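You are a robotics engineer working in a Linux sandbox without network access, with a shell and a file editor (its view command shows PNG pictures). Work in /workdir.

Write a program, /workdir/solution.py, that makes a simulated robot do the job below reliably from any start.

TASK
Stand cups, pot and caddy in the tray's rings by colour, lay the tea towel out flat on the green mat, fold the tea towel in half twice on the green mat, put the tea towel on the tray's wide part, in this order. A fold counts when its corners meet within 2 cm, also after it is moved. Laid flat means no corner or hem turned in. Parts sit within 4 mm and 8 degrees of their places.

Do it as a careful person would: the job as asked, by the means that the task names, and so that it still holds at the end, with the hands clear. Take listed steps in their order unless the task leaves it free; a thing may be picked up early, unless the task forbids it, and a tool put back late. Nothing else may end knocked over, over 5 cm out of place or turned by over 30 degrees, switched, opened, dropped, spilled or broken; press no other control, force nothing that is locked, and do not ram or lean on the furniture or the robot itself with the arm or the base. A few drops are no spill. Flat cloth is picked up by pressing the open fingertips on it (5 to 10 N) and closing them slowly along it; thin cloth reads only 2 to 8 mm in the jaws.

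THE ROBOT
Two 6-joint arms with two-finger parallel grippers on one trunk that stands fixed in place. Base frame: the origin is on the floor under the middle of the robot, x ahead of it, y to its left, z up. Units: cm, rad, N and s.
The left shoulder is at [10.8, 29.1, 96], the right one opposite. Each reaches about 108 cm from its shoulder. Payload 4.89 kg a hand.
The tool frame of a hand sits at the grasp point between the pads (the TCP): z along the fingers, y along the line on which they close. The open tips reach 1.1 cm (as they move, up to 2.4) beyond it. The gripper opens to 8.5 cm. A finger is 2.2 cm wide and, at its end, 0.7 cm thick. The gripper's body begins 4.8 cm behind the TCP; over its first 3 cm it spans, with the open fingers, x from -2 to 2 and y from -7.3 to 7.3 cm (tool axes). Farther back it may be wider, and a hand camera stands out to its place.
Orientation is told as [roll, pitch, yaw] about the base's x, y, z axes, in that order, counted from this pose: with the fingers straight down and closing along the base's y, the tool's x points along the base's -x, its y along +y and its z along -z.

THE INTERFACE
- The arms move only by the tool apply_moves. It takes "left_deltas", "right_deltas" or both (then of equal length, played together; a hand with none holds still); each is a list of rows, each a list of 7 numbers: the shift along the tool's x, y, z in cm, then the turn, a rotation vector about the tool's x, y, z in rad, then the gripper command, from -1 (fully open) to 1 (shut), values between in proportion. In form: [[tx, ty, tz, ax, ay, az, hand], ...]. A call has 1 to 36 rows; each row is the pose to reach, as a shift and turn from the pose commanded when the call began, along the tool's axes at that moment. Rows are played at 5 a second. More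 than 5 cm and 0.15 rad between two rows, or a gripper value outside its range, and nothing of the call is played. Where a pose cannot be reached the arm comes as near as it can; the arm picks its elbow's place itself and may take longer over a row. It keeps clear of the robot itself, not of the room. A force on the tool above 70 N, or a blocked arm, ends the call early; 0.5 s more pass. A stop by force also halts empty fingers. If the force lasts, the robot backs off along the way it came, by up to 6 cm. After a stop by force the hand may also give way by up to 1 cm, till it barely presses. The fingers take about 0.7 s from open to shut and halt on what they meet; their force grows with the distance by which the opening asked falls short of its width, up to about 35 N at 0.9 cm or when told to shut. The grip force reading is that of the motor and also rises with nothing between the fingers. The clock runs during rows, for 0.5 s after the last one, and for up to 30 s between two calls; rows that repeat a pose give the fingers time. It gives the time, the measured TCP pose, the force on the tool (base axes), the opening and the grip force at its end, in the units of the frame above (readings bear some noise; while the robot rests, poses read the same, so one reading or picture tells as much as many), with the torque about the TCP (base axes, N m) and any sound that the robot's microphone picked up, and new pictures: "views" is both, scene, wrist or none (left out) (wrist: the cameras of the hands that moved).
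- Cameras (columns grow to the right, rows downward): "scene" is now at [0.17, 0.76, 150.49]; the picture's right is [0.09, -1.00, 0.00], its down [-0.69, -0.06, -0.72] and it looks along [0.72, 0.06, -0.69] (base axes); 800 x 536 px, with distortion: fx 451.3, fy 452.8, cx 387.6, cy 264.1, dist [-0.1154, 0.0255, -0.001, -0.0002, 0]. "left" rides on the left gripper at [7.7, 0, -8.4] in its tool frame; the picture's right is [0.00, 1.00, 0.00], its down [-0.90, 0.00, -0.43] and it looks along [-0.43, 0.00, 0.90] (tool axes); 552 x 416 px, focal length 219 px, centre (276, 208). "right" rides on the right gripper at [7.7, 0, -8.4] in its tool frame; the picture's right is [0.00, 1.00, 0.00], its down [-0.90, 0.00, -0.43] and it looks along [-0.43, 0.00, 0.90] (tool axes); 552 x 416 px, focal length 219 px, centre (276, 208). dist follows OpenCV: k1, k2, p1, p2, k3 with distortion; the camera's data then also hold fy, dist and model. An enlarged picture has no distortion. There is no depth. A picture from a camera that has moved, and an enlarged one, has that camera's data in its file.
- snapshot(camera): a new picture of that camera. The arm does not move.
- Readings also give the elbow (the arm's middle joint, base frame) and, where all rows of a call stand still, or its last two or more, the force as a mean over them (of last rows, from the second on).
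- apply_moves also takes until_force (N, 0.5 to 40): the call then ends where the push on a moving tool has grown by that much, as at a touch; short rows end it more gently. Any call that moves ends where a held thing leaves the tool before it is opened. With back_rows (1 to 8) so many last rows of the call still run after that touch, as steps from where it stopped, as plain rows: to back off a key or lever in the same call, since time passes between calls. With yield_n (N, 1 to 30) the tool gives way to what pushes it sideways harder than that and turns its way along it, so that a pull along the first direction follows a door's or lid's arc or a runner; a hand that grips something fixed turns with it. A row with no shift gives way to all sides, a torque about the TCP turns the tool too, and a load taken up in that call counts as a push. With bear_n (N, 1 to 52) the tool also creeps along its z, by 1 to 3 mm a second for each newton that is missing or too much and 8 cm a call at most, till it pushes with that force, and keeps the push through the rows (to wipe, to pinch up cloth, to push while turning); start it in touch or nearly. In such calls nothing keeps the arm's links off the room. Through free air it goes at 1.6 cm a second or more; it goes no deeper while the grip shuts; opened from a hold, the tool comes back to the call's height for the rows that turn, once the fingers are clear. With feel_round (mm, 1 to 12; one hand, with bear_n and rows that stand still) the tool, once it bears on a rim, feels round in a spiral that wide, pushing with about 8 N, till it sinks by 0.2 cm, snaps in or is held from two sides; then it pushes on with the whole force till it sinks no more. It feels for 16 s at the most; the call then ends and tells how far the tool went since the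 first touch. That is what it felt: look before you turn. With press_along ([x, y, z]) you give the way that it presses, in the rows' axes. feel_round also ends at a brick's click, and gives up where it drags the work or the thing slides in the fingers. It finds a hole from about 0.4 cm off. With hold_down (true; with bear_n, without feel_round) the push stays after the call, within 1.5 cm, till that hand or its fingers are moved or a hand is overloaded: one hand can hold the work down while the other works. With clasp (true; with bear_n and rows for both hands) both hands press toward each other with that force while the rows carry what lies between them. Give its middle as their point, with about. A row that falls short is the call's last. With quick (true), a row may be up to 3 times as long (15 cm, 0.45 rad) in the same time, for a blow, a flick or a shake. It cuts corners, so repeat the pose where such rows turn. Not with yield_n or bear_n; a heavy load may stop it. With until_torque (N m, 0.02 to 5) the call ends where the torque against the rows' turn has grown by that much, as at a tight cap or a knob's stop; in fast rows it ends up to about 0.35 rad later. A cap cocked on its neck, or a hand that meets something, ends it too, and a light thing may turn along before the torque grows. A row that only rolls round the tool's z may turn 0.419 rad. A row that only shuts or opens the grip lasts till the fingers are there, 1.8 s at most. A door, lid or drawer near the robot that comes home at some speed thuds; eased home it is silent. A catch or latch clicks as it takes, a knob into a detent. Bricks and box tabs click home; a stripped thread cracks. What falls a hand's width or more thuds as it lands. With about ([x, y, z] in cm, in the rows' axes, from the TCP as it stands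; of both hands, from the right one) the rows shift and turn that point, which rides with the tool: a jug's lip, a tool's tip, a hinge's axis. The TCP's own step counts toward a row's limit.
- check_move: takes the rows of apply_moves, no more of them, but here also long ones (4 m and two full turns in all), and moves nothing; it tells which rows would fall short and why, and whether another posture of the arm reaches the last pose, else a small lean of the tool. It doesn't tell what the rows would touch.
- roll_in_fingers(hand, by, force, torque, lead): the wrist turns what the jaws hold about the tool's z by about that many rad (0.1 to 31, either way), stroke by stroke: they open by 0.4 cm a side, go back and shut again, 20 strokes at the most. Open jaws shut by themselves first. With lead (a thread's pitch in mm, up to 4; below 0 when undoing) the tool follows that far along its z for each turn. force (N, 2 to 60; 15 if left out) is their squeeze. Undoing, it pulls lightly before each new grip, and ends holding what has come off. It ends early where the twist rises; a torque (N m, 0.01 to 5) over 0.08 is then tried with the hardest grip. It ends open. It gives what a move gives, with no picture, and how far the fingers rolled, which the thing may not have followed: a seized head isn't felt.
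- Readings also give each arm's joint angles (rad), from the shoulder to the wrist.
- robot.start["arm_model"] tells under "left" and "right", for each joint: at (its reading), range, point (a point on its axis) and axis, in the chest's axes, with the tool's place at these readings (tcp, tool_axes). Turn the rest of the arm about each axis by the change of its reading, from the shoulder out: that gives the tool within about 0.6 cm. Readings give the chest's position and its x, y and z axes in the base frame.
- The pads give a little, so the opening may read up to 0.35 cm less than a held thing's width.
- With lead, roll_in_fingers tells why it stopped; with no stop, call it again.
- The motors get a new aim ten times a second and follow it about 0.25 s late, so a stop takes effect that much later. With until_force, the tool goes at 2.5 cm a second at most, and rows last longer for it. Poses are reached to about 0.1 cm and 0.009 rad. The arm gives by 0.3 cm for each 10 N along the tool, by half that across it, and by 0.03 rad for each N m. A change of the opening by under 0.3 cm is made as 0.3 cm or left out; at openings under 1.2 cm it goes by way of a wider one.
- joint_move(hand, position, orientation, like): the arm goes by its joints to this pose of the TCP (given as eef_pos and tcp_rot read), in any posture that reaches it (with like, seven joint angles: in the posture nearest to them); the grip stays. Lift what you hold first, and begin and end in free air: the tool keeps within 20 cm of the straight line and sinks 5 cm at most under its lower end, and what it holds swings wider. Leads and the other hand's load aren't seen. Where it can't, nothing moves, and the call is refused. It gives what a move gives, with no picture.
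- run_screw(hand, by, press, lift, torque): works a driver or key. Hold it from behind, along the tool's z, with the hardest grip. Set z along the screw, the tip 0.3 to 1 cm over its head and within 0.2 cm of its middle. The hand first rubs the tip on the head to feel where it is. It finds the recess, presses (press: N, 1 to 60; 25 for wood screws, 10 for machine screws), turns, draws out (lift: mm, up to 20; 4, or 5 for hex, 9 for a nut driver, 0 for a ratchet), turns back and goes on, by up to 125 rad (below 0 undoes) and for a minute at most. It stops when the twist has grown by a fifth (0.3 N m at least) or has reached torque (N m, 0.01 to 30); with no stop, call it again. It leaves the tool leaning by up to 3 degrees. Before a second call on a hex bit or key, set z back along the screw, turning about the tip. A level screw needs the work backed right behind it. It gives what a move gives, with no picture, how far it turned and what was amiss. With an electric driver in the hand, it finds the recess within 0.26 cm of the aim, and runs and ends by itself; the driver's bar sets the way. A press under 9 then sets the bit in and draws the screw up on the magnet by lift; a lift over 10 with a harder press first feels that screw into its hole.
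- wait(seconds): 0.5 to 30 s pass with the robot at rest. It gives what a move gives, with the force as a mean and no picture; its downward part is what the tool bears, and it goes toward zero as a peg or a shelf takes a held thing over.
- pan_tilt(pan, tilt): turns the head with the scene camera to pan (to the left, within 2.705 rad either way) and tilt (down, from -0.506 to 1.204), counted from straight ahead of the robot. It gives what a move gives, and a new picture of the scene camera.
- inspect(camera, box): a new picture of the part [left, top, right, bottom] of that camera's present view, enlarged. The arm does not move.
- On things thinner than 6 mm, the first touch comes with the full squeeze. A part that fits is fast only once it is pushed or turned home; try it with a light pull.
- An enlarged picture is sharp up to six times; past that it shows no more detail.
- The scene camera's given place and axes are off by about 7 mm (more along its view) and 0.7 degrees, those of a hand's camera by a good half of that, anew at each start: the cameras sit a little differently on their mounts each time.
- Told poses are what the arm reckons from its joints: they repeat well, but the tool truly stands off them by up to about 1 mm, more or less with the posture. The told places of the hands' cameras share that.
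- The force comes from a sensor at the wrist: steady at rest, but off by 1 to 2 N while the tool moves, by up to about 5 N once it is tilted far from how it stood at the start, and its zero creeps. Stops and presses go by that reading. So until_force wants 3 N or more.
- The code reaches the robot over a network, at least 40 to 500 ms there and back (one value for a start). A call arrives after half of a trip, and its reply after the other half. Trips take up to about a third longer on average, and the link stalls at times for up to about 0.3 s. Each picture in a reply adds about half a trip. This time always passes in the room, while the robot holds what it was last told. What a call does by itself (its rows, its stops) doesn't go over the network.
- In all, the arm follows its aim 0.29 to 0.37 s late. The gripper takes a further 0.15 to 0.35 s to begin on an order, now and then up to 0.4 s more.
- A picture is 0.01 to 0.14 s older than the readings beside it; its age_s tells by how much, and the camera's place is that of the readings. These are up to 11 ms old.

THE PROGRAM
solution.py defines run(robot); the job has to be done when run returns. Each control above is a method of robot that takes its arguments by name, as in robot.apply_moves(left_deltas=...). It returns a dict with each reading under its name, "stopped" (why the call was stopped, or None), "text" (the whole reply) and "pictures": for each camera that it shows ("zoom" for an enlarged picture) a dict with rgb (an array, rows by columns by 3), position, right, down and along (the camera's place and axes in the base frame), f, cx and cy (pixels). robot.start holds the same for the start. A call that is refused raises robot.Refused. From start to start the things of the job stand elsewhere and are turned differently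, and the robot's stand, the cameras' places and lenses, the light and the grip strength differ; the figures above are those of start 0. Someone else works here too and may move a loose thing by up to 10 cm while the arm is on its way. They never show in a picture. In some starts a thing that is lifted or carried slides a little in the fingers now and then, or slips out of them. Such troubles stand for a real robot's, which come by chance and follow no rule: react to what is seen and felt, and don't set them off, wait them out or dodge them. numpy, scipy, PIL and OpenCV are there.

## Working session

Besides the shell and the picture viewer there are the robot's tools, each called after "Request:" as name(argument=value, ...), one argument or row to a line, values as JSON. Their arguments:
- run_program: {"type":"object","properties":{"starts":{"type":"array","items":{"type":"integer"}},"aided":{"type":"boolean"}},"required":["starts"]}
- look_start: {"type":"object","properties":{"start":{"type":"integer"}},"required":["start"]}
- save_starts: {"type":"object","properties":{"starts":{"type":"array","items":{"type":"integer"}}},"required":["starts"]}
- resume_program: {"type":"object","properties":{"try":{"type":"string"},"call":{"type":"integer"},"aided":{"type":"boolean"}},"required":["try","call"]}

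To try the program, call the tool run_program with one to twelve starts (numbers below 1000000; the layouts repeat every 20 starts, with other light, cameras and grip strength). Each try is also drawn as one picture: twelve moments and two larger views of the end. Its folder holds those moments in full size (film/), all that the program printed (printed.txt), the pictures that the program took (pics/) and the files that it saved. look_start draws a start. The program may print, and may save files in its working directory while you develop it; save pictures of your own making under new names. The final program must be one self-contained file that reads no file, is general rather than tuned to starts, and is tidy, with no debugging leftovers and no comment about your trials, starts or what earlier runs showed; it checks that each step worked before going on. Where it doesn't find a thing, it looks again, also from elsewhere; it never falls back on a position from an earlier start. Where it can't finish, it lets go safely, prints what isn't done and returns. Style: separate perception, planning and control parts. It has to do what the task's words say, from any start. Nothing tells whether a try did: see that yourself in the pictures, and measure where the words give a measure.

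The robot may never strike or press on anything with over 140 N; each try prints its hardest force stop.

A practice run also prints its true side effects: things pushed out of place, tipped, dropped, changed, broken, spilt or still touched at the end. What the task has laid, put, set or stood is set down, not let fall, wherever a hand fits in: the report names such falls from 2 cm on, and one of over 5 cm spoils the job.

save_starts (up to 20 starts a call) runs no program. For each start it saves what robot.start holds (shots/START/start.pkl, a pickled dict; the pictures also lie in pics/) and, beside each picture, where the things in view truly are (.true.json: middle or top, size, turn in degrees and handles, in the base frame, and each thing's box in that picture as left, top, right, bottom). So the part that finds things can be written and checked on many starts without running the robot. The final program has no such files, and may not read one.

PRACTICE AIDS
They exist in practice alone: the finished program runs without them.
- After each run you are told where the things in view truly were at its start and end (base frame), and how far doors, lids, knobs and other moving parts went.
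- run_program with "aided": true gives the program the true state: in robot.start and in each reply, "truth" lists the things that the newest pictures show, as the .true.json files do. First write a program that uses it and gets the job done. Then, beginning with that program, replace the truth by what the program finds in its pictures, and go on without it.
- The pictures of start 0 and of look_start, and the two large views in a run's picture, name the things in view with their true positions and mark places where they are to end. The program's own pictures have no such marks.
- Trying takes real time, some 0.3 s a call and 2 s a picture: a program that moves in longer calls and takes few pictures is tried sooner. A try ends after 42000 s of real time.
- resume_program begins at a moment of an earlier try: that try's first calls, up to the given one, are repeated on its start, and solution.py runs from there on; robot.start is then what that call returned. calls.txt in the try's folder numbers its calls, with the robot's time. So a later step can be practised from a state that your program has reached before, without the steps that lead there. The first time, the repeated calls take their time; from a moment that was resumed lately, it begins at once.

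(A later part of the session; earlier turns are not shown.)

```bash
cd /workdir; cat exp/y5.py exp/dev.py; cat build.sh
```

```text
# ears, fold 2 retry, tow variants
CAP[0] = 6600; ORDER = [22, 24, 26, 29, 35, 47, 51, 53, 56, 23, 37, 32]
V = ORDER.index(START) if START in ORDER else 0
TOWS = [('long', 6.75), ('long', 8.4), ('straddle', 5.0), ('long', 6.75), ('long', 5.2), ('straddle', 8.0)]
NTOW = [0]; SNAP = [None]
log('VARIANT', V)
def tlog(tag): log('TOWEL', tag, {k: v for k, v in TRUTH['tea towel'].items() if k not in ('name', 'box', 'own_corners')})
def tc3(): return np.array(TRUTH['tea towel']['own_corners'])

@dataclass
class Ear:
    number: int
    corner: np.ndarray
    inward: np.ndarray
    depth: float
    @property
    def tip(self): return self.corner + 2 * self.depth * self.inward

def find_ears(towel):
    outline, ears = towel.quadrangle, []
    for number, (corner, following) in enumerate(outline.sides):
        normals = np.array([heading(angle_of(following - corner) + a) for a in np.linspace(0.35, 1.22, 30)])
        depths = ((towel.outline - corner) @ normals.T).min(axis=0)
        ears.append(Ear(number, corner, normals[np.argmax(depths)], depths.max()))
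    return ears

def open_outline(towel, table, leeway):
    if towel.area < 0.95 * TOWEL_AREA: return None
    outline = towel.quadrangle
    away = np.linalg.norm(towel.outline[:, None] - outline.corners, axis=2).min(axis=1) > 7.0
    lacking = max(TOWEL_WIDTH - outline.depths.min(), TOWEL_LENGTH - outline.breadths.min(), np.abs(outline.margin(towel.outline[away])).max())
    handy = (unit(outline.point(0, 1) - outline.point(0, -1))[1] > 0.94 and outline.point(0, 0)[0] < flat_middle(table)[0] + 6.0)
    return outline if lacking < leeway and handy else None

def ear_pinch(rig, table, ear, centre, opening):
    ridge = left_of(ear.inward); far = 3.0 * (ear.number in (1, 2))
    opts = [(*plan_pinch(rig.arms[h], centre - far * ear.inward, ridge, table.z, opening, ridge), h) for h in HANDS]
    pinch, cost, hand = min(opts, key=lambda o: o[1] + 0.1 * (o[2] == 'left'))
    if pinch is None: raise Trouble('ear out of reach')
    lean = np.linalg.norm(pinch.pose.lean)
    aside = max(FINGER_HALF_WIDTH * math.cos(lean) - 0.1 / max(math.tan(lean), 1e-3), 0.0)
    pose = pinch.pose.shifted(at_height(aside * unit(pinch.pose.lean) + far * ear.inward, 0.0))
    if hand == 'left': rig.park(['right'])
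    log('   ear pinch', hand, pose.position, round(pose.yaw, 2), pose.lean)
    return hand, pose

def scoop(rig, table, ear, start=0.6):
    n, d = ear.inward, ear.depth
    hand, pose = ear_pinch(rig, table, ear, ear.tip + (start - 3.5) * n, 7.0)
    rig.preset([hand], 7.0); set_fingertips_down(rig, {hand: pose}, table.clear_z)
    rig.play({hand: [rig.pose(hand)] * 7}, bear_n=2.5)
    base = rig.pose(hand)
    rig.go(hand, *[base.shifted(at_height(-s * n, h)) for s, h in ((start + 0.4, 0.22), (start + 0.4 + 0.85 * d, 0.2 + 0.8 * d), (start + 0.4 + 1.4 * d, 0.2 + 0.8 * d), (start + 0.4 + 2.1 * d, 0.05))], pace=0.3)
    rig.rise([hand], table.clear_z)

def plough(rig, table, ear):
    n = ear.inward
    hand, pose = ear_pinch(rig, table, ear, ear.tip + 2.0 * n, 1.4)
    rig.preset([hand], 1.4); set_fingertips_down(rig, {hand: pose}, table.clear_z)
    rig.sweep_jaws([hand], min(2 * ear.depth + 3.4, 8.4), 4.0, -n)
    rig.rise([hand], table.clear_z)

def rub(rig, table, ear, off):
    n = ear.inward
    hand, pose = ear_pinch(rig, table, ear, ear.tip + (0.75 - off + 3.9) * n, 7.8)
    rig.preset([hand], 7.8); set_fingertips_down(rig, {hand: pose}, table.clear_z)
    rig.sweep_jaws([hand], max(7.8 - 2 * ear.depth - 0.7, 2.4), 4.0, -n)
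    rig.picture(hand); log('   mid rub', tc3().tolist())
    rig.sweep_jaws([hand], 7.8, 4.0, -n)
    rig.rise([hand], table.clear_z)

def strip(rig, table, towel, ear):
    outline, overhang = towel.quadrangle, 1.5 * ear.depth + 2.2
    slides = {}
    for hand, corner in (('left', outline.corners[3]), ('right', outline.corners[0])):
        spot = corner + (overhang + 2.5) * AHEAD - SIDE[hand] * 3.5 * LEFTWARD
        slides[hand] = plan_stroke(rig.arms[hand], spot, (table.near_x - 2.9 - overhang - corner[0]) * AHEAD, table.z)
    slide_cloth(rig, slides, table.clear_z)
    towel = look_at_mat(rig, table); log('   over edge', tc3().tolist())
    slide_into_place(rig, table, towel, AHEAD, 9.0)

def treat_ear(rig, table, towel, ear, count):
    c = tc3(); k = np.argmin(np.linalg.norm(c[:, :2] - ear.corner, axis=1)); top = c[k, 2] > 72.3
    near = ear.number in (0, 3)
    if top: seq = [('scoop', 0.6), ('plough', 0), ('scoop', 0.3), ('scoop', 1.0)] if V % 3 else [('plough', 0), ('scoop', 0.6), ('scoop', 0.3), ('scoop', 1.0)]
    else: seq = [('rub', 0.25), ('rub', 0.55), ('rub', -0.05)] + ([('strip', 0), ('strip', 0)] if near else [('rub', 0.85)])
    if not top and near and V % 2: seq = [('strip', 0), ('strip', 0), ('rub', 0.25), ('rub', 0.55), ('rub', -0.05)]
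    if count >= len(seq): return False
    name, arg = seq[count]
    log('EAR', ear.number, 'try', count, name, arg, 'd %.2f' % ear.depth, 'n', ear.inward, 'true z', c[k, 2], 'tip err along/across', np.round([(ear.tip - c[k, :2]) @ ear.inward, (ear.tip - c[k, :2]) @ left_of(ear.inward)], 2))
    rig.picture('right', at_height(ear.tip + square_of_shifts(4.0, 8.0)[:, :2], table.z))
    if name == 'scoop': scoop(rig, table, ear, arg)
    elif name == 'plough': plough(rig, table, ear)
    elif name == 'rub': rub(rig, table, ear, arg)
    else: strip(rig, table, towel, ear)
    return True

def lay_flat(rig, table, tea_set):
    SNAP[0] = False
    misses, ways, slides, pulls, tries = Misses(), [], [], 0, [0] * 4
    for _ in range(70):
        try:
            towel = look_at_mat(rig, table)
            outline = open_outline(towel, table, 0.9 if len(ways) < 8 else 1.3)
            if outline:
                ears = find_ears(towel); log('   depths', np.round([e.depth for e in ears], 2), tc3()[:, 2])
                done = False
                for e in ears:
                    if 0.7 < e.depth < 3.6:
                        tries[e.number] += 1
                        if treat_ear(rig, table, towel, e, tries[e.number] - 1): done = True; break
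                if done: slides = [AHEAD, -AHEAD] if outline.point(0, 0)[0] < flat_middle(table)[0] else [-AHEAD, AHEAD]; continue
                if max(e.depth for e in ears) > 2.6: outline = None
            if outline and (outline.skew < 0.6 or pulls == 4):
                SNAP[0] = True; log('FLAT', tc3().tolist()); tlog('flat')
                return outline
            if outline:
                pulls += 1
                slide_cloth(rig, plan_squaring(rig.arms, outline, table.z), table.clear_z, 0.25)
            elif towel.area < 120:
                fetch_towel(rig, table, tea_set, misses)
            elif slides and towel.area > (0.7 if len(slides) == 3 else 0.87) * TOWEL_AREA:
                slide_into_place(rig, table, towel, slides.pop(0), 6.5)
            else:
                slides, pulls, tries = [], 0, [0] * 4
                ways.append(open_further(rig, table, towel, misses, ways))
                slides = [] if ways[-1] is None else [-ways[-1], ways[-1], -ways[-1]]
            misses = Misses()
        except Trouble as trouble:
            print(f"Looking again: {trouble}.")
            free_hands(rig, table)
    raise Trouble("the towel could not be laid flat")

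def snap(rig, tag):
    tips = [rig.tip(h) for h in HANDS if rig.asked[h] == 0.0] or [rig.tip('left')]
    pts = np.array([t + d for t in tips for d in ((10, 12, 3), (-10, -12, 3))] + [at_height(t + d, 72.0) for t in tips for d in ((14, 14, 0), (-18, -20, 0))])
    rig.picture('scene', pts); log('SNAP', tag, tc3().tolist(), _spread(), [rig.opening(h) for h in HANDS], [np.round(t, 1).tolist() for t in tips])
def check_folded(towel, length, width, leeway):
    if towel.area < 0.7 * length * width: raise Trouble("the towel does not lie as it was folded")
    outline = towel.quadrangle; shorter, longer = sorted((outline.depths, outline.breadths), key=sum)
    if max(*(longer - length), *(shorter - width)) > leeway: raise Trouble("the folded towel's corners do not meet")
def lags():
    c = tc(); a, b = (c[0] - c[3])[0], (c[1] - c[2])[0]
    return np.array([a, b])
def pinch_both_layers(rig, table, towel):
    for n, share in enumerate((0.5, 0.8, 0.2)):
        (closed_end, open_end), offset = second_crease(towel); before = lags()
        pinches = plan_crease(rig.arms, (closed_end, open_end + share * offset * AHEAD), table.z, 2)
        take_cloth(rig, pinches, table.clear_z)
        rig.picture('right'); snap(rig, 'pinch2')
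        log('LAG before', before, 'after', lags(), 'w', [rig.opening(h) for h in HANDS])
        if n == 2 or np.abs(lags() - before).max() < 0.9 and all(0.3 < rig.opening(hand) < 0.9 for hand in HANDS): return pinches
        smooth_out(rig, HANDS, PINCH_OPENINGS[2], table.clear_z)
        towel = look_at_mat(rig, table); log('UNDONE', tc3().tolist(), lags())
        check_folded(towel, TOWEL_WIDTH, TOWEL_LENGTH / 2, 1.6)
def close_ups(rig, hand, z, yaw_out):
    c = at_height(tc().mean(axis=0), z)
    rig.picture(hand, c + square_of_shifts(5.0, 10.0)); log('CLOSE top', tc3().tolist())
    if yaw_out is not None:
        try:
            rig.go(hand, rig.arms[hand].viewpoint(c, 24.0, yaw_out, 0.55))
            rig.picture(hand, c + square_of_shifts(4.0, 8.0)); log('CLOSE side')
            rig.rise([hand], z + 25)
        except Trouble as t: log('no side view', t)
_f2 = fold_second
def fold_second(rig, table, towel):
    log('HALF', tc3().tolist()); tlog('half')
    r = _f2(rig, table, towel); log('PACKET', tc3().tolist(), _spread()); tlog('packet')
    close_ups(rig, 'right', table.z + 0.3, None)
    return r

def tow_onto_tray(rig, table, tea_set, packet):
    kind, opening = TOWS[(V + 3 * NTOW[0] + NTOW[0] // 2) % 6]; NTOW[0] += 1
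    log('STAGE tow_onto_tray after call', rig.robot.n); log('TOWVAR', kind, opening)
    way, half = unit(packet.point(0, 1) - packet.point(0, -1)), packet.breadths.mean() / 2
    if kind == 'long':
        lead = half - 2.2; start = packet.point(0, 0) + lead * way
        pinch, _ = plan_pinch(rig.arms["left"], start, way, table.z + 0.3, opening); side = np.zeros(2)
    else:
        lead = half - opening + 0.8; start = packet.point(0, 0) + lead * way
        pinch, _ = plan_pinch(rig.arms["left"], start + opening / 2 * way, -left_of(way), table.z + 0.3, opening); side = way
    if pinch is None: raise Trouble("the folded towel is out of reach")
    rig.park(["right"]); sight_tray(rig, table, tea_set)
    take_cloth(rig, {"left": pinch}, table.clear_z, side); rig.picture('left'); snap(rig, 'towpinch')
    into = way_into(tea_set.tray); spare = opening / 2 * into * (kind != 'long')
    poses = [pinch.at(place + spare, z, bearing - angle_of(way)).shifted(-at_height(spare, 0.0))
             for place, z, bearing in towing_track(tea_set.tray, start, angle_of(way), lead)]
    for part in (slice(None, -13), slice(-13, -6), slice(-6, None)):
        carry_cloth(rig, {"left": poses[part]}, 2.5); snap(rig, 'tow')
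    smooth_out(rig, ["left"], opening, table.clear_z, into * (kind != 'long'))

_lw = look_at_wide_part
def look_at_wide_part(rig, tray):
    r = _lw(rig, tray); log('TRAY', tc3().tolist(), _spread(), tray.wide_part.centre, way_into(tray)); tlog('tray')
    close_ups(rig, 'left', tray.floor_z + 0.3, angle_of(way_into(tray)) + 0.5)
    return r
_ft = fold_onto_tray
def fold_onto_tray(rig, table, ts):
    while True:
        try: _ft(rig, table, ts); log('CYCLE DONE', _spread())
        except Trouble as t: log('CYCLE FAILED', t)
        if _time.time() - _T0 > CAP[0] - 2300: return

# ---------------- development wrapper (not part of the final program) ----------------
import time as _time, pickle as _pickle, traceback as _tb, builtins as _b, os as _os
np.set_printoptions(precision=2, suppress=True, linewidth=200)
_LOG = open('log.txt', 'a'); _b.print('WALL', _time.strftime('%H:%M:%S'), file=_LOG); _T0 = _time.time(); TRUTH = {}; CAP = [6500]
START = int(_os.getcwd().split('start')[-1].split('_')[0]) if 'start' in _os.getcwd() else -1
def log(*a): _b.print(*a, file=_LOG, flush=True)
def print(*a): log('PRINT', *a); _b.print(*a)
class _Spy:
    def __init__(s, robot):
        s.r = robot; s.start = robot.start; s.Refused = robot.Refused; s.n = 0; s.pics = 0; s.note(robot.start)
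    def note(s, reply):
        t = reply.get('truth')
        if t:
            TRUTH['all'] = t
            for x in t: TRUTH[x['name']] = x
    def __getattr__(s, name):
        def call(**kw):
            if _time.time() - _T0 > CAP[0]: raise RuntimeError('dev time cap')
            s.n += 1; r = getattr(s.r, name)(**kw); s.note(r)
            if name in ('snapshot', 'inspect'):
                s.pics += 1; t = TRUTH.get('tea towel', {})
                log(f"{s.n:3d} pic {kw['camera']}", 'towel', t.get('own_corners'), t.get('lies_open'), t.get('top_z'))
            else:
                hs = [h for h in HANDS if h + '_deltas' in kw]
                n = len(kw[hs[0] + '_deltas']) if hs else 0
                log(f"{s.n:3d} real {_time.time()-_T0:4.0f} t {r['time']:5.1f} n{n}", *[f"{h[0]} {r[h+'_eef_pos']} {np.array(r[h+'_tcp_rot'])} F{r[h+'_ft_force']} w{r[h+'_width']} g{r[h+'_gripper_force']}" for h in hs],
                    (r['stopped'] or '')[:70], *[x[:150] for x in r['text'].split('\n') if 'reach' in x or 'short' in x or 'sound' in x])
            return r
        return call
def _traced(name, show):
    f = globals().get(name)
    if f is None: return
    def g(*a, **k):
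        r = f(*a, **k)
        try: log('   >', name, show(r, *a))
        except Exception as e: log('   >', name, 'show failed', e)
        return r
    globals()[name] = g
_NM = {'cup': 'small tea cup', 'pot': 'sugar pot', 'caddy': 'tea caddy'}
def _err(t):
    c = [x for x in TRUTH.get('all', []) if x['name'] == _NM[t.kind.name]]
    if not c: return ''
    x = min(c, key=lambda x: distance(x['centre'][:2], t.foot[:2]))
    return f"err {t.foot - np.r_[x['centre'][:2], x['foot_top_z'][0]]} tilt {x['tilt']}"
def _terr(t):
    x = TRUTH.get('tea tray')
    return x and f"err {t.centre - x['centre'][:2]} {math.degrees(wrap(t.yaw - math.radians(x['yaw']))):.1f}"
_depth = [0]
_traced('touch_table', lambda r, *a: r)
_traced('calibrate_mount', lambda r, *a: (r[0], r[1].centre, round(r[2], 2)))
_traced('survey_tea_set', lambda r, *a: [(t.kind.name, t.foot, round(t.score, 2), _err(t)) for t in r.things])
_traced('refine_tray', lambda r, *a: (r[0].centre, round(r[1], 2), _terr(r[0])))
_traced('plan_carry', lambda r, *a: r)
_rt = refine_thing
def refine_thing(views, *a, **k):
    r = _rt(views, *a, **k)
    if len(views) == 1: log('   > refine_thing', r.kind.name, r.foot, 'from', a[0].foot, round(r.score, 2), _err(r))
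    return r
_P = lambda ps: ps and {h: p and (p.spot, 'yaw', round(p.pose.yaw, 2), 'lean', p.pose.lean, 'op', p.opening) for h, p in ps.items()}
_traced('plan_spread', lambda r, *a: (_P(r[0]), r[1]))
_traced('plan_lift', lambda r, *a: r and _P({r[0]: r[1]}))
_traced('plan_fetch', lambda r, *a: _P({'left': r}))
_traced('plan_crease', lambda r, *a: _P(r))
_traced('plan_slide', lambda r, *a: {h: [p.position[:2] for p in v] for h, v in r.items()})
_traced('pull_taut', lambda r, *a: r)
_traced('second_crease', lambda r, *a: (r[0], round(r[1], 2)))
_traced('plan_squaring', lambda r, *a: {h: [p.position[:2] for p in v] for h, v in r.items()})
_N = [0]
def tc(): return np.array(TRUTH['tea towel']['own_corners'])[:, :2]
def _spread():
    if 'tea towel' not in TRUTH: return ''
    c = tc()
    return f"SPREAD {np.round([distance(c[i], c[j]) for i, j in ((0, 1), (2, 3), (0, 3), (1, 2), (0, 2), (1, 3))], 1)}"
def draw_towel(tw, k=1):
    im = np.clip(tw.top.rgb * tw.top.seen[..., None], 0, 255).astype(np.uint8).copy(); tips = tw.tips() if len(tw.outline) else []
    P = lambda p: tuple(int(round(v)) for v in ((p - tw.top.low) / tw.CELL)[::-1])
    for t in tips:
        c = (255, 0, 0) if t.likeness > .6 else (255, 160, 0)
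        cv2.line(im, P(t.place), P(t.place + 3 * t.along), c, 1)
    if 'tea towel' in TRUTH:
        for c in tc(): cv2.circle(im, P(c), 2, (255, 0, 255), 1)
    im = np.ascontiguousarray(im[::-1, ::-1]); H, W = im.shape[:2]
    for t in tips:
        x, y = P(t.place - 2 * unit(t.along + t.across)); cv2.putText(im, f"{t.likeness:.2f}".replace('0.', '.'), (W - x - 14, H - y + 4), 0, 0.4, (255, 255, 255))
    _N[0] += 1; cv2.putText(im, f"{START}/{_N[0]}", (4, 14), 0, 0.5, (255, 255, 0)); cv2.imwrite(f'top{_N[0]:02d}.png', im[:, :, ::-1])
    r = tw.quadrangle if len(tw.outline) and tw.area > 200 else None
    return f"top{_N[0]} area {tw.area:.0f} " + (f"{r.point(0, 0)} d{r.depths} b{r.breadths} skew {r.skew:.1f} dir {math.degrees(angle_of(r.point(0, 1) - r.point(0, -1))):.0f} mf {r.misfit(tw.outline):.1f} " if r else '') + _spread()
_traced('look_at_mat', lambda r, *a: draw_towel(r))
_traced('look_at_wide_part', lambda r, *a: draw_towel(r))
def _staged(name):
    f = globals().get(name)
    if f is None: return
    def g(*a, **k):
        log('STAGE', name, 'after call', a[0].robot.n)
        if name == 'fold_onto_tray': _keep(a[0], a[1], tea_set=_pack(a[2]))
        return f(*a, **k)
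    globals()[name] = g
for _n in 'fold_onto_tray fetch_towel spread_out slide_into_place open_further fold_first fold_second tow_onto_tray free_hands seat_tea_set withdraw'.split(): _staged(_n)
def _pack(ts): return dict(tray=ts.tray.__dict__, kinds=[k.name for k in ts.kinds], things=[(t.kind.name, t.foot) for t in ts.things], spots=ts.towel_spots)
def _unpack(d):
    K = {k.name: k for k in KINDS}
    return TeaSet(Tray(**d['tray']), [K[n] for n in d['kinds']], [Thing(K[n], f) for n, f in d['things']], d['spots'])
def _keep(rig, table, **more):
    _pickle.dump(dict(start={k: v for k, v in rig.robot.start.items() if k in ('arm_model', 'chest position', 'pictures')}, mounts=rig.mounts, whites=rig.whites, z=table.z, mat=table.mat.__dict__, **more), open('state.pkl', 'wb'))
def _restore(robot, folder):
    st = _pickle.load(open(f'/workdir/runs/{folder}/state.pkl', 'rb'))
    robot.start = dict(robot.start, **st['start']); rig = Rig(robot); rig.mounts, rig.whites = st['mounts'], st['whites']
    rig.asked = {h: (0.0 if rig.opening(h) < 1.5 else rig.opening(h)) for h in HANDS}
    return rig, Table(st['z'], Rectangle(**st['mat'])), st
#EXTRA#
_run = run
def run(robot):
    try: _run(_Spy(robot))
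    except BaseException:
        log(_tb.format_exc()); _b.print('DEV-EXC', _tb.format_exc().splitlines()[-1]); raise SystemExit(1)
    log('END real', round(_time.time() - _T0))
#!/bin/bash
# ./build.sh -> final solution.py ; ./build.sh dev [extra.py] -> with logging wrapper
cd /workdir
cat src/*.py > solution.py
if [ "$1" = dev ]; then
  sed '/^#EXTRA#/,$d' exp/dev.py >> solution.py
  shift; for f in "$@"; do cat "$f" >> solution.py; done
  sed '1,/^#EXTRA#/d' exp/dev.py >> solution.py
fi
python3 -m py_compile solution.py && wc -l solution.py; rm -rf __pycache__
```

```bash
cd /workdir
grep -h -A1 "over edge" runs/026_start*/log.txt | cut -c1-220 | head -40; grep -h "^LAG" runs/026_start*/log.txt | head -60; grep -h "^TOWEL" runs/026_start22/log.txt | head -5; cat tmp/st.sh tmp/lg.sh; ls runs | tail -15
```

```text
   over edge [[80.6, 4.0, 72.1], [54.7, 2.5, 69.6], [54.4, -39.1, 67.9], [76.3, -34.6, 72.1]]
STAGE slide_into_place after call 602
--
   over edge [[81.4, 5.4, 72.1], [54.8, 4.6, 69.1], [54.5, -37.7, 69.3], [77.3, -33.6, 72.1]]
STAGE slide_into_place after call 684
--
   over edge [[81.3, 4.9, 72.2], [54.8, 3.9, 69.1], [54.7, -38.6, 69.4], [77.4, -34.0, 72.1]]
STAGE slide_into_place after call 706
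--
   over edge [[79.7, 1.0, 72.1], [55.3, -0.2, 67.9], [54.7, -41.6, 67.5], [75.0, -37.5, 72.1]]
STAGE slide_into_place after call 927
--
   over edge [[75.0, 1.4, 72.6], [49.9, 0.0, 70.0], [49.3, -40.9, 68.7], [75.2, -41.6, 72.9]]
STAGE slide_into_place after call 357
--
   over edge [[77.4, 6.1, 72.1], [54.9, 1.7, 70.2], [54.5, -36.8, 66.1], [77.7, -36.9, 72.7]]
STAGE slide_into_place after call 385
--
   over edge [[80.8, 1.9, 72.1], [54.9, 0.9, 70.0], [54.2, -41.3, 68.9], [80.8, -40.6, 72.3]]
STAGE slide_into_place after call 181
--
   over edge [[49.3, -36.6, 67.2], [68.8, -32.2, 72.2], [74.0, 6.2, 72.1], [47.8, 5.1, 67.9]]
STAGE slide_into_place after call 916
--
   over edge [[48.8, -38.0, 69.8], [71.7, -33.0, 72.2], [76.4, 5.6, 72.1], [48.5, 4.9, 69.7]]
STAGE slide_into_place after call 929
--
   over edge [[79.9, 7.7, 72.6], [54.8, 4.6, 69.2], [53.7, -36.7, 68.7], [79.6, -35.1, 73.9]]
STAGE slide_into_place after call 615
LAG before [0.2 1. ] after [0.  1.3] w [0.32, 0.48]
LAG before [0.6 1. ] after [1.3 1.2] w [0.53, 0.48]
LAG before [ 0.1 -3.3] after [ 0.1 -3.3] w [0.53, 0.55]
LAG before [0.3 2.9] after [0.4 2.7] w [0.44, 0.44]
LAG before [0.  1.6] after [-1.3  2.1] w [0.4, 0.53]
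LAG before [-1.3  2. ] after [-1.6  2.2] w [0.99, 0.73]
LAG before [-1.5  2.1] after [-1.5  2.1] w [0.4, 0.48]
LAG before [-0.1  0.4] after [-0.2  0.5] w [0.53, 0.35]
LAG before [0.3 0.9] after [-0.6  1.8] w [0.36, 0.45]
LAG before [0.1 0.6] after [-1.   1.1] w [0.48, 0.45]
LAG before [-1.1  1.2] after [-1.2  0.9] w [0.53, 0.36]
LAG before [0.2 0.5] after [-0.7  1.2] w [0.39, 0.45]
LAG before [-0.8  1.1] after [-0.9  0.2] w [0.45, 0.45]
LAG before [-0.1 -0.3] after [-0.1 -1.7] w [0.43, 0.72]
LAG before [-0.1 -1.7] after [-0.2 -1.9] w [0.52, 0.41]
LAG before [ 0.  -0.2] after [ 0.1 -0.8] w [0.49, 0.49]
LAG before [-1.9  0.8] after [-2.2  0.2] w [0.43, 0.61]
LAG before [-0.2 -0.5] after [ 0.  -1.6] w [0.48, 0.48]
LAG before [-0.1 -1.6] after [-0.3 -1.8] w [0.63, 0.99]
LAG before [-0.2 -1.7] after [-0.3 -1.7] w [0.48, 1.08]
LAG before [0.1 0.8] after [0.1 0.8] w [0.48, 0.48]
LAG before [0.3 1.5] after [-0.6  2. ] w [0.48, 0.45]
LAG before [-0.5  2. ] after [-1.3  1.8] w [0.39, 0.45]
LAG before [ 0.3 -0.6] after [ 0.1 -0.7] w [0.39, 0.47]
LAG before [-0.6  0.1] after [-1.5  1.2] w [0.51, 0.47]
LAG before [-1.1  1.2] after [-1.5  1.6] w [0.39, 0.47]
LAG before [0.5 0.9] after [-0.1  1. ] w [0.51, 1.01]
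LAG before [-0.2  1.1] after [-0.1  1. ] w [0.43, 0.62]
LAG before [-0.7 -0.4] after [-0.9 -0.1] w [0.39, 0.39]
LAG before [0.5 1.8] after [1.  1.5] w [0.48, 0.48]
LAG before [-1.  0.] after [-1.1  0.1] w [0.44, 0.68]
LAG before [-0.2  0.5] after [-0.3  0.6] w [0.4, 0.64]
LAG before [-0.1 -2.4] after [ 0.  -2.3] w [0.4, 0.47]
LAG before [-0.2 -1.2] after [-0.3 -1.2] w [0.43, 0.58]
LAG before [ 0.  -0.3] after [ 0.1 -0.5] w [0.44, 0.4]
LAG before [0.3 0.7] after [-0.9  1.4] w [0.48, 0.4]
LAG before [-0.9  1.3] after [-0.9  1. ] w [0.36, 0.4]
LAG before [2.2 1.8] after [2.6 2.2] w [0.44, 0.4]
LAG before [1.6 1.7] after [2.1 1.1] w [0.52, 0.44]
LAG before [ 0.1 -0.9] after [ 0.  -0.9] w [0.67, 0.48]
TOWEL flat {'centre': [77.5, -16.1, 72.1], 'corners': [[91.7, -37.8, 72.4], [92.3, 5.2, 72.1], [63.0, 5.5, 72.4], [63.3, -37.5, 73.4]], 'top_z': 73.4, 'lies_open': 1.0}
TOWEL flat {'centre': [77.4, -15.2, 72.2], 'corners': [[91.9, -37.1, 72.2], [92.2, 6.2, 72.1], [62.9, 6.5, 72.6], [63.0, -36.4, 73.3]], 'top_z': 73.3, 'lies_open': 1.0}
TOWEL half {'centre': [75.0, -17.6, 72.2], 'corners': [[89.9, -28.2, 73.0], [89.8, -6.4, 72.1], [60.1, -6.7, 73.0], [60.1, -28.0, 72.1]], 'top_z': 73.8, 'lies_open': 0.52}
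TOWEL packet {'centre': [68.3, -17.4, 72.5], 'corners': [[76.5, -27.1, 72.3], [75.2, -6.5, 73.9], [61.0, -8.0, 74.5], [60.8, -27.9, 73.6]], 'top_z': 74.7, 'lies_open': 0.26}
TOWEL tray {'centre': [97.7, 36.9, 73.2], 'corners': [[104.4, 26.1, 73.6], [103.7, 47.9, 73.3], [91.6, 46.3, 73.4], [90.1, 26.5, 72.7]], 'top_z': 75.2, 'lies_open': 0.25}
#!/bin/bash
# st.sh RUN: towel-stage summary
python3 - "$@" <<'P'
import sys,re
L=open(f'/workdir/runs/{sys.argv[1]}/log.txt').read().split('\n'); on=False; real=0; act=''
for l in L:
    m=re.match(r'\s*\d+ real +(\d+)',l)
    if m: real=int(m[1])
    if 'VARIANT' in l: print(l)
    if 'STAGE fold_onto_tray' in l: on=True
    if not on: continue
    m=re.match(r'STAGE (fetch|spread|slide|fold_f|fold_s|tow|free)',l)
    if m: act+=m[1]+' '
    if '> plan_lift' in l: act+='lift '
    if '> plan_squaring' in l: act+='square '
    m=re.search(r'> plan_spread .*array\(\[ ?(-?1)',l)
    if m: act+='way'+m[1]+' '
    m=re.search(r'> pull_taut ([\d.]+)',l)
    if m: act+='span%.1f '%float(m[1])
    if l.startswith('PRINT'): act+='!'+l.split(': ',1)[-1][:38]+'! '
    m=re.search(r'> look_at_\w+ (top\d+) area (\d+) (.*)SPREAD(.*)',l)
    if m:
        a=int(m[2]); det=re.sub(r'(\.\d)\d',r'\1',m[3]) if a>1000 or 'fold' in act or 'tow' in act else ''
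        print(real,act,m[1],a,re.sub(' +',' ',det+(m[4] if 'fold' in act or 'tow' in act or a>1240 else ''))); act=''
P
#!/bin/bash
# lg.sh RUN FROM TO [WIDTH]: compact log
sed -n "$2,$3p" /workdir/runs/$1/log.txt | sed -e 's/np.float64(\([^)]*\))/\1/g; s/array(\(\[[^]]*\]\))/\1/g; s/\([0-9]\.[0-9][0-9]\)[0-9]\+/\1/g; s/ real / /; s/, /,/g; s/  */ /g; s/stopped in row/STOP/; s/ g[0-9.-]*//g' | cut -c1-${4:-260}
023_start59
024_start22
025_start24
026_start22
026_start23
026_start24
026_start26
026_start29
026_start32
026_start35
026_start37
026_start47
026_start51
026_start53
026_start56
```

```bash
cd /workdir; for s in 22 23 24 26 32 35 37 47 51 53 56; do echo "== $s"; grep -E "STAGE (fold_first|fold_second|tow_onto)|^HALF|TOWVAR|^TRAY|^PACKET" runs/026_start$s/log.txt | cut -c1-200 | head -12; done; cat exp/kin.py | head -80
```

```text
== 22
STAGE fold_first after call 138
STAGE fold_first after call 172
HALF [[89.9, -28.2, 73.0], [61.1, -27.6, 73.8], [60.1, -28.0, 72.1], [89.7, -27.9, 72.1]]
STAGE fold_second after call 182
PACKET [[75.2, -28.3, 73.1], [72.5, -26.4, 72.1], [76.5, -27.1, 72.3], [75.3, -27.6, 72.3]] SPREAD [3.3 1.3 0.7 4.1 1.8 3. ]
STAGE tow_onto_tray after call 195
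TOWVAR long 6.75
TRAY [[104.4, 26.1, 73.6], [103.1, 26.1, 72.7], [105.6, 27.4, 72.8], [104.5, 26.7, 72.9]] SPREAD [1.3 1.3 0.6 2.8 1.8 1.5] [98.43 36.69] [0.02 1.  ]
STAGE fold_first after call 308
HALF [[90.2, -27.8, 72.6], [61.7, -27.8, 73.0], [60.7, -28.3, 72.3], [89.6, -28.2, 72.5]]
STAGE fold_second after call 318
PACKET [[76.4, -28.0, 72.3], [74.6, -27.8, 72.1], [74.4, -28.2, 72.1], [75.2, -28.1, 72.7]] SPREAD [1.8 0.8 1.2 0.4 2.  0.7]
== 23
STAGE fold_first after call 198
HALF [[55.5, -28.4, 72.2], [81.6, -25.7, 72.2], [84.9, -27.9, 72.8], [55.4, -27.9, 72.1]]
STAGE fold_second after call 208
PACKET [[68.8, -28.6, 72.1], [67.8, -25.1, 72.6], [71.7, -26.9, 72.9], [69.7, -28.0, 72.4]] SPREAD [3.6 2.3 1.1 4.3 3.4 3.5]
STAGE tow_onto_tray after call 221
TOWVAR long 6.75
TRAY [[79.8, 37.0, 72.7], [84.3, 35.4, 73.5], [83.5, 31.2, 73.2], [81.5, 33.3, 72.8]] SPREAD [4.8 2.9 4.1 4.3 6.9 3.5] [90.45 40.66] [1.   0.03]
STAGE fold_first after call 369
HALF [[84.9, -27.7, 72.2], [58.4, -25.2, 72.2], [55.5, -28.0, 72.1], [84.6, -28.1, 73.3]]
STAGE fold_second after call 379
STAGE fold_first after call 497
HALF [[84.6, -27.3, 73.5], [56.9, -26.7, 74.4], [55.3, -27.9, 72.1], [84.6, -27.7, 72.4]]
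== 24
STAGE fold_first after call 162
STAGE fold_first after call 226
STAGE fold_first after call 278
HALF [[94.8, -29.0, 72.2], [65.7, -27.8, 73.3], [65.3, -28.2, 72.1], [94.9, -28.6, 72.1]]
STAGE fold_second after call 288
PACKET [[79.9, -28.9, 72.6], [78.5, -28.6, 72.1], [80.8, -27.8, 72.1], [80.3, -28.8, 72.5]] SPREAD [1.4 1.1 0.4 2.4 1.4 1.8]
STAGE tow_onto_tray after call 301
TOWVAR long 8.4
TRAY [[89.6, 30.1, 72.8], [86.9, 36.4, 72.9], [87.0, 36.9, 72.7], [90.2, 29.4, 72.7]] SPREAD [6.9 8.2 0.9 0.5 7.3 7.7] [96.58 39.63] [0.99 0.17]
== 26
STAGE fold_first after call 151
HALF [[90.0, -28.1, 72.2], [61.1, -27.7, 73.8], [60.2, -28.0, 72.1], [89.7, -27.6, 72.1]]
STAGE fold_second after call 161
PACKET [[74.9, -28.3, 72.1], [74.0, -27.8, 72.1], [76.6, -27.0, 72.1], [76.6, -26.9, 72.6]] SPREAD [1.  0.1 2.2 2.7 2.1 2.8]
STAGE tow_onto_tray after call 174
TOWVAR straddle 5.0
TRAY [[106.0, 23.2, 73.1], [91.3, 13.0, 72.1], [94.5, 12.4, 72.1], [104.9, 21.1, 73.3]] SPREAD [17.9 13.6  2.4  3.3 15.8 15.8] [96.02 31.12] [-0.02  1.  ]
STAGE fold_first after call 274
HALF [[89.9, -27.9, 72.2], [60.9, -28.2, 72.3], [60.3, -28.0, 72.1], [89.8, -27.5, 72.1]]
STAGE fold_second after call 284
PACKET [[74.6, -28.4, 72.2], [73.8, -28.2, 72.1], [76.3, -27.7, 72.1], [76.7, -27.3, 72.1]] SPREAD [0.8 0.6 2.4 2.5 1.8 3. ]
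STAGE tow_onto_tray after call 306
== 32
STAGE fold_first after call 149
HALF [[60.5, -28.2, 72.2], [89.7, -27.9, 72.3], [90.0, -27.7, 72.3], [60.6, -27.8, 72.1]]
STAGE fold_second after call 159
STAGE fold_first after call 232
HALF [[60.8, -28.3, 72.3], [90.0, -28.1, 72.1], [90.2, -27.9, 72.1], [60.8, -28.0, 72.1]]
STAGE fold_second after call 242
PACKET [[73.8, -28.5, 72.2], [75.1, -28.2, 72.1], [76.7, -27.7, 72.2], [74.6, -28.1, 72.2]] SPREAD [1.3 2.1 0.9 1.7 3.  0.5]
STAGE tow_onto_tray after call 255
TOWVAR straddle 8.0
TRAY [[95.6, 23.5, 72.8], [96.8, 24.3, 72.7], [98.3, 24.9, 72.7], [96.4, 24.3, 72.7]] SPREAD [1.4 2.  1.1 1.6 3.  0.4] [88.2  34.72] [-0.11  0.99]
STAGE fold_first after call 391
HALF [[88.1, -26.9, 72.3], [61.3, -28.2, 72.4], [60.5, -28.4, 72.4], [90.0, -27.8, 72.5]]
== 35
STAGE fold_first after call 157
HALF [[60.9, -28.3, 72.5], [90.2, -28.0, 72.2], [90.7, -27.8, 72.1], [61.1, -28.1, 72.2]]
STAGE fold_second after call 167
STAGE fold_first after call 304
HALF [[90.2, -28.0, 72.2], [61.3, -28.2, 73.1], [60.5, -28.3, 72.2], [90.1, -27.8, 72.1]]
STAGE fold_second after call 314
PACKET [[75.2, -28.2, 72.6], [74.2, -27.8, 72.1], [76.8, -27.0, 72.1], [75.9, -27.6, 72.4]] SPREAD [1.1 1.1 0.9 2.7 2.  1.7]
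STAGE tow_onto_tray after call 327
TOWVAR long 5.2
TRAY [[99.1, 15.5, 73.5], [93.2, 8.7, 72.1], [95.2, 8.4, 72.1], [99.9, 15.6, 73.3]] SPREAD [9.  8.6 0.8 2.  8.1 9.6] [95.44 26.59] [-0.04  1.  ]
STAGE fold_first after call 456
HALF [[90.3, -28.0, 72.2], [61.9, -27.9, 74.0], [60.4, -28.3, 72.5], [90.0, -27.4, 72.2]]
== 37
STAGE fold_first after call 127
HALF [[60.7, -28.0, 72.2], [89.6, -28.1, 72.3], [90.2, -27.9, 72.3], [60.4, -27.6, 72.1]]
STAGE fold_second after call 137
STAGE fold_first after call 305
HALF [[60.4, -28.1, 72.3], [89.8, -27.7, 72.2], [89.7, -27.7, 73.4], [61.0, -27.8, 73.9]]
STAGE fold_second after call 315
PACKET [[76.1, -27.5, 72.1], [76.8, -26.0, 72.4], [75.1, -27.0, 73.6], [71.0, -26.2, 72.1]] SPREAD [1.7 4.2 5.3 2.  1.1 5.8]
STAGE tow_onto_tray after call 337
TOWVAR long 5.2
TRAY [[85.1, 11.9, 73.0], [86.6, 11.5, 73.4], [86.0, 13.2, 75.2], [85.0, 13.9, 73.3]] SPREAD [1.6 1.2 2.  1.8 1.6 2.9] [95.8  20.52] [ 1.   -0.03]
STAGE fold_first after call 486
HALF [[89.8, -27.9, 72.9], [61.1, -27.9, 73.0], [60.2, -28.1, 72.1], [89.3, -26.8, 72.8]]
== 47
STAGE fold_first after call 193
HALF [[90.3, -26.1, 73.7], [62.6, -26.9, 72.4], [60.8, -28.2, 72.1], [89.8, -28.0, 74.0]]
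STAGE fold_second after call 203
STAGE fold_first after call 316
HALF [[60.7, -28.0, 72.1], [90.1, -27.5, 72.1], [90.1, -28.0, 72.5], [61.7, -27.6, 73.8]]
STAGE fold_second after call 326
PACKET [[75.8, -27.2, 72.1], [75.2, -26.7, 72.3], [75.3, -28.0, 73.5], [72.5, -26.6, 72.1]] SPREAD [0.8 3.1 3.4 1.3 0.9 2.7]
STAGE tow_onto_tray after call 339
TOWVAR straddle 8.0
TRAY [[108.4, 22.2, 72.7], [108.2, 22.5, 72.9], [108.2, 21.8, 74.0], [106.8, 20.9, 72.7]] SPREAD [0.4 1.7 2.1 0.7 0.4 2.1] [98.66 31.25] [-0.06  1.  ]
STAGE fold_first after call 540
HALF [[89.7, -27.9, 73.9], [61.5, -27.8, 73.6], [61.0, -28.0, 72.9], [89.9, -26.9, 72.1]]
== 51
STAGE fold_first after call 172
HALF [[55.7, -28.1, 72.2], [83.0, -26.7, 72.2], [85.4, -27.9, 72.1], [55.8, -27.7, 72.1]]
STAGE fold_second after call 182
STAGE fold_first after call 367
HALF [[55.8, -28.2, 72.3], [84.3, -27.9, 72.2], [85.5, -27.7, 72.1], [56.0, -27.7, 72.1]]
STAGE fold_second after call 377
== 53
STAGE fold_first after call 136
HALF [[60.6, -28.2, 72.2], [89.9, -28.2, 72.2], [90.2, -28.0, 72.2], [60.6, -27.9, 72.1]]
STAGE fold_second after call 146
STAGE fold_first after call 213
HALF [[90.2, -27.9, 72.2], [61.1, -27.5, 73.8], [60.4, -27.9, 72.1], [89.9, -27.6, 72.1]]
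STAGE fold_second after call 223
PACKET [[74.9, -27.8, 72.2], [72.6, -25.4, 72.1], [76.8, -25.9, 72.1], [76.8, -26.7, 72.3]] SPREAD [3.3 0.8 2.2 4.2 2.7 4.4]
STAGE tow_onto_tray after call 245
TOWVAR long 8.4
TRAY [[100.3, 24.6, 73.2], [99.9, 24.2, 72.7], [102.5, 25.4, 72.9], [102.3, 25.0, 73.0]] SPREAD [0.6 0.4 2.  2.9 2.3 2.5] [95.84 35.14] [0.05 1.  ]
STAGE fold_first after call 437
HALF [[90.1, -28.2, 72.1], [61.4, -27.7, 73.7], [59.6, -26.3, 72.1], [87.9, -26.7, 72.8]]
== 56
STAGE fold_first after call 135
HALF [[55.7, -28.2, 72.2], [84.5, -28.2, 72.4], [85.4, -28.2, 72.5], [55.6, -27.8, 72.1]]
STAGE fold_second after call 145
class ArmModel:
    """Forward and inverse kinematics of one arm, from the robot's own description."""
    def __init__(self, model, chest_pos, chest_axes):
        self.used = [i for i, a in enumerate(model['axis']) if np.linalg.norm(a) > 0.5]
        C = np.array(chest_axes, float).T
        self.at = np.array(model['at'], float)[self.used]
        self.range = np.array(model['range'], float)[self.used]
        self.points = np.array(model['point'], float)[self.used] @ C.T + chest_pos
        axes = np.array(model['axis'], float)[self.used] @ C.T
        self.axes = axes / np.linalg.norm(axes, axis=1, keepdims=True)
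        self.tcp = C @ np.array(model['tcp'], float) + chest_pos
        self.tool = Rot.from_matrix(C @ np.array(model['tool_axes'], float).T).as_matrix()
    def forward(self, q):
        R, t = np.eye(3), np.zeros(3)
        turns = Rot.from_rotvec(self.axes * (q - self.at)[:, None]).as_matrix()
        points, axes = [], []
        for turn, point, axis in zip(turns, self.points, self.axes):
            points.append(R @ point + t); axes.append(R @ axis)
            t = t + R @ (point - turn @ point); R = R @ turn
        return R @ self.tcp + t, R @ self.tool, np.array(points), np.array(axes)
    def inverse(self, p, R, q, margin=0.0):
        q = np.array(q, float)
        lo, hi = self.range[:, 0] + 0.02, self.range[:, 1] - 0.02
        lo[2] += margin
        for _ in range(60):
            p1, R1, points, axes = self.forward(q)
            e = np.r_[p - p1, 30 * Rot.from_matrix(R @ R1.T).as_rotvec()]
            if np.linalg.norm(e) < 0.03: return q
            J = np.r_[np.cross(axes, p1 - points).T, 30 * axes.T]
            dq = J.T @ np.linalg.solve(J @ J.T + 2.0 * np.eye(6), e)
            q = np.clip(q + dq * min(1, 0.4 / np.abs(dq).max()), lo, hi)
        return None
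def leaning(yaw, lean_dir, lean):
    """tool straight down turned by yaw, then fingers leaned toward the horizontal direction lean_dir"""
    ax = np.array([math.sin(lean_dir), -math.cos(lean_dir), 0])
    return Rot.from_rotvec(ax * lean).as_matrix() @ rpy(0, 0, yaw)
```

```bash
cd /workdir; ls runs/026_start32 | head -60; ls runs/026_start32/film; python3 -c "
import pickle
st=pickle.load(open('runs/026_start32/state.pkl','rb'))
import pprint; pprint.pprint(st['start']['arm_model'],width=200)"
```

```text
calls.txt
film
film.png
log.txt
pics
printed.txt
solution.py
state.pkl
top01.png
top02.png
top03.png
top04.png
top05.png
top06.png
top07.png
top08.png
top09.png
top10.png
top11.png
top12.png
top13.png
top14.png
top15.png
top16.png
top17.png
top18.png
top19.png
top20.png
top21.png
top22.png
top23.png
top24.png
top25.png
top26.png
top27.png
top28.png
top29.png
top30.png
top31.png
top32.png
top33.png
top34.png
top35.png
top36.png
top37.png
top38.png
top39.png
top40.png
top41.png
top42.png
top43.png
top44.png
top45.png
top46.png
top47.png
top48.png
top49.png
top50.png
top51.png
top52.png
00_0s.png
01_61s.png
02_119s.png
03_192s.png
04_288s.png
05_451s.png
06_733s.png
07_881s.png
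08_1091s.png
09_1351s.png
10_1665s.png
11_1968s.png
{'left': {'at': [-0.28903, 0.09233, 0.0, 1.84499, 1.93714, 1.57115, -0.28885],
          'axis': [[0.0, 0.0, -1.0], [-0.2849, 0.9585, 0.0], [0.0, 0.0, 0.0], [-0.2849, 0.9585, 0.0], [0.2849, -0.9585, 0.0], [0.9585, 0.2849, -0.0002], [0.0003, -0.0003, 1.0]],
          'point': [[6.0, 42.0, 0.0], [9.93, 28.77, 0.0], [9.93, 28.77, 0.0], [9.96, 42.45, 42.32], [45.04, 52.87, 28.27], [48.65, 40.7, 28.27], [58.24, 43.55, 18.27]],
          'range': [[-2.96706, 2.96706], [-1.65806, 1.95477], [0.0, 0.0], [0.03491, 2.86234], [-1.15192, 4.76475], [-2.96706, 2.96706], [-3.05433, 3.05433]],
          'slides': [False, False, False, False, False, False, False],
          'tcp': [58.23, 43.56, 4.06],
          'tool_axes': [[-1.0, -0.0001, 0.0003], [-0.0001, 1.0, 0.0003], [-0.0003, 0.0003, -1.0]]},
 'right': {'at': [0.36024, 0.23841, 0.0, 1.61164, 1.85057, 1.57027, 0.36146],
           'axis': [[0.0, 0.0, 1.0], [-0.3525, 0.9358, 0.0], [0.0, 0.0, 0.0], [-0.3525, 0.9358, 0.0], [0.3525, -0.9358, 0.0], [-0.9358, -0.3525, -0.0006], [0.0003, 0.0007, -1.0]],
           'point': [[6.0, -42.0, 0.0], [1.14, -29.09, 0.0], [1.14, -29.09, 0.0], [15.15, -37.81, 41.3], [50.41, -24.53, 30.49], [45.93, -12.64, 30.49], [55.29, -9.11, 20.5]],
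           'range': [[-2.96706, 2.96706], [-1.65806, 1.95477], [0.0, 0.0], [0.03491, 2.86234], [-1.15192, 4.76475], [-2.96706, 2.96706], [-3.05433, 3.05433]],
           'slides': [False, False, False, False, False, False, False],
           'tcp': [55.3, -9.1, 6.3],
           'tool_axes': [[-1.0, 0.0012, -0.0003], [0.0012, 1.0, 0.0007], [0.0003, 0.0007, -1.0]]}}
```

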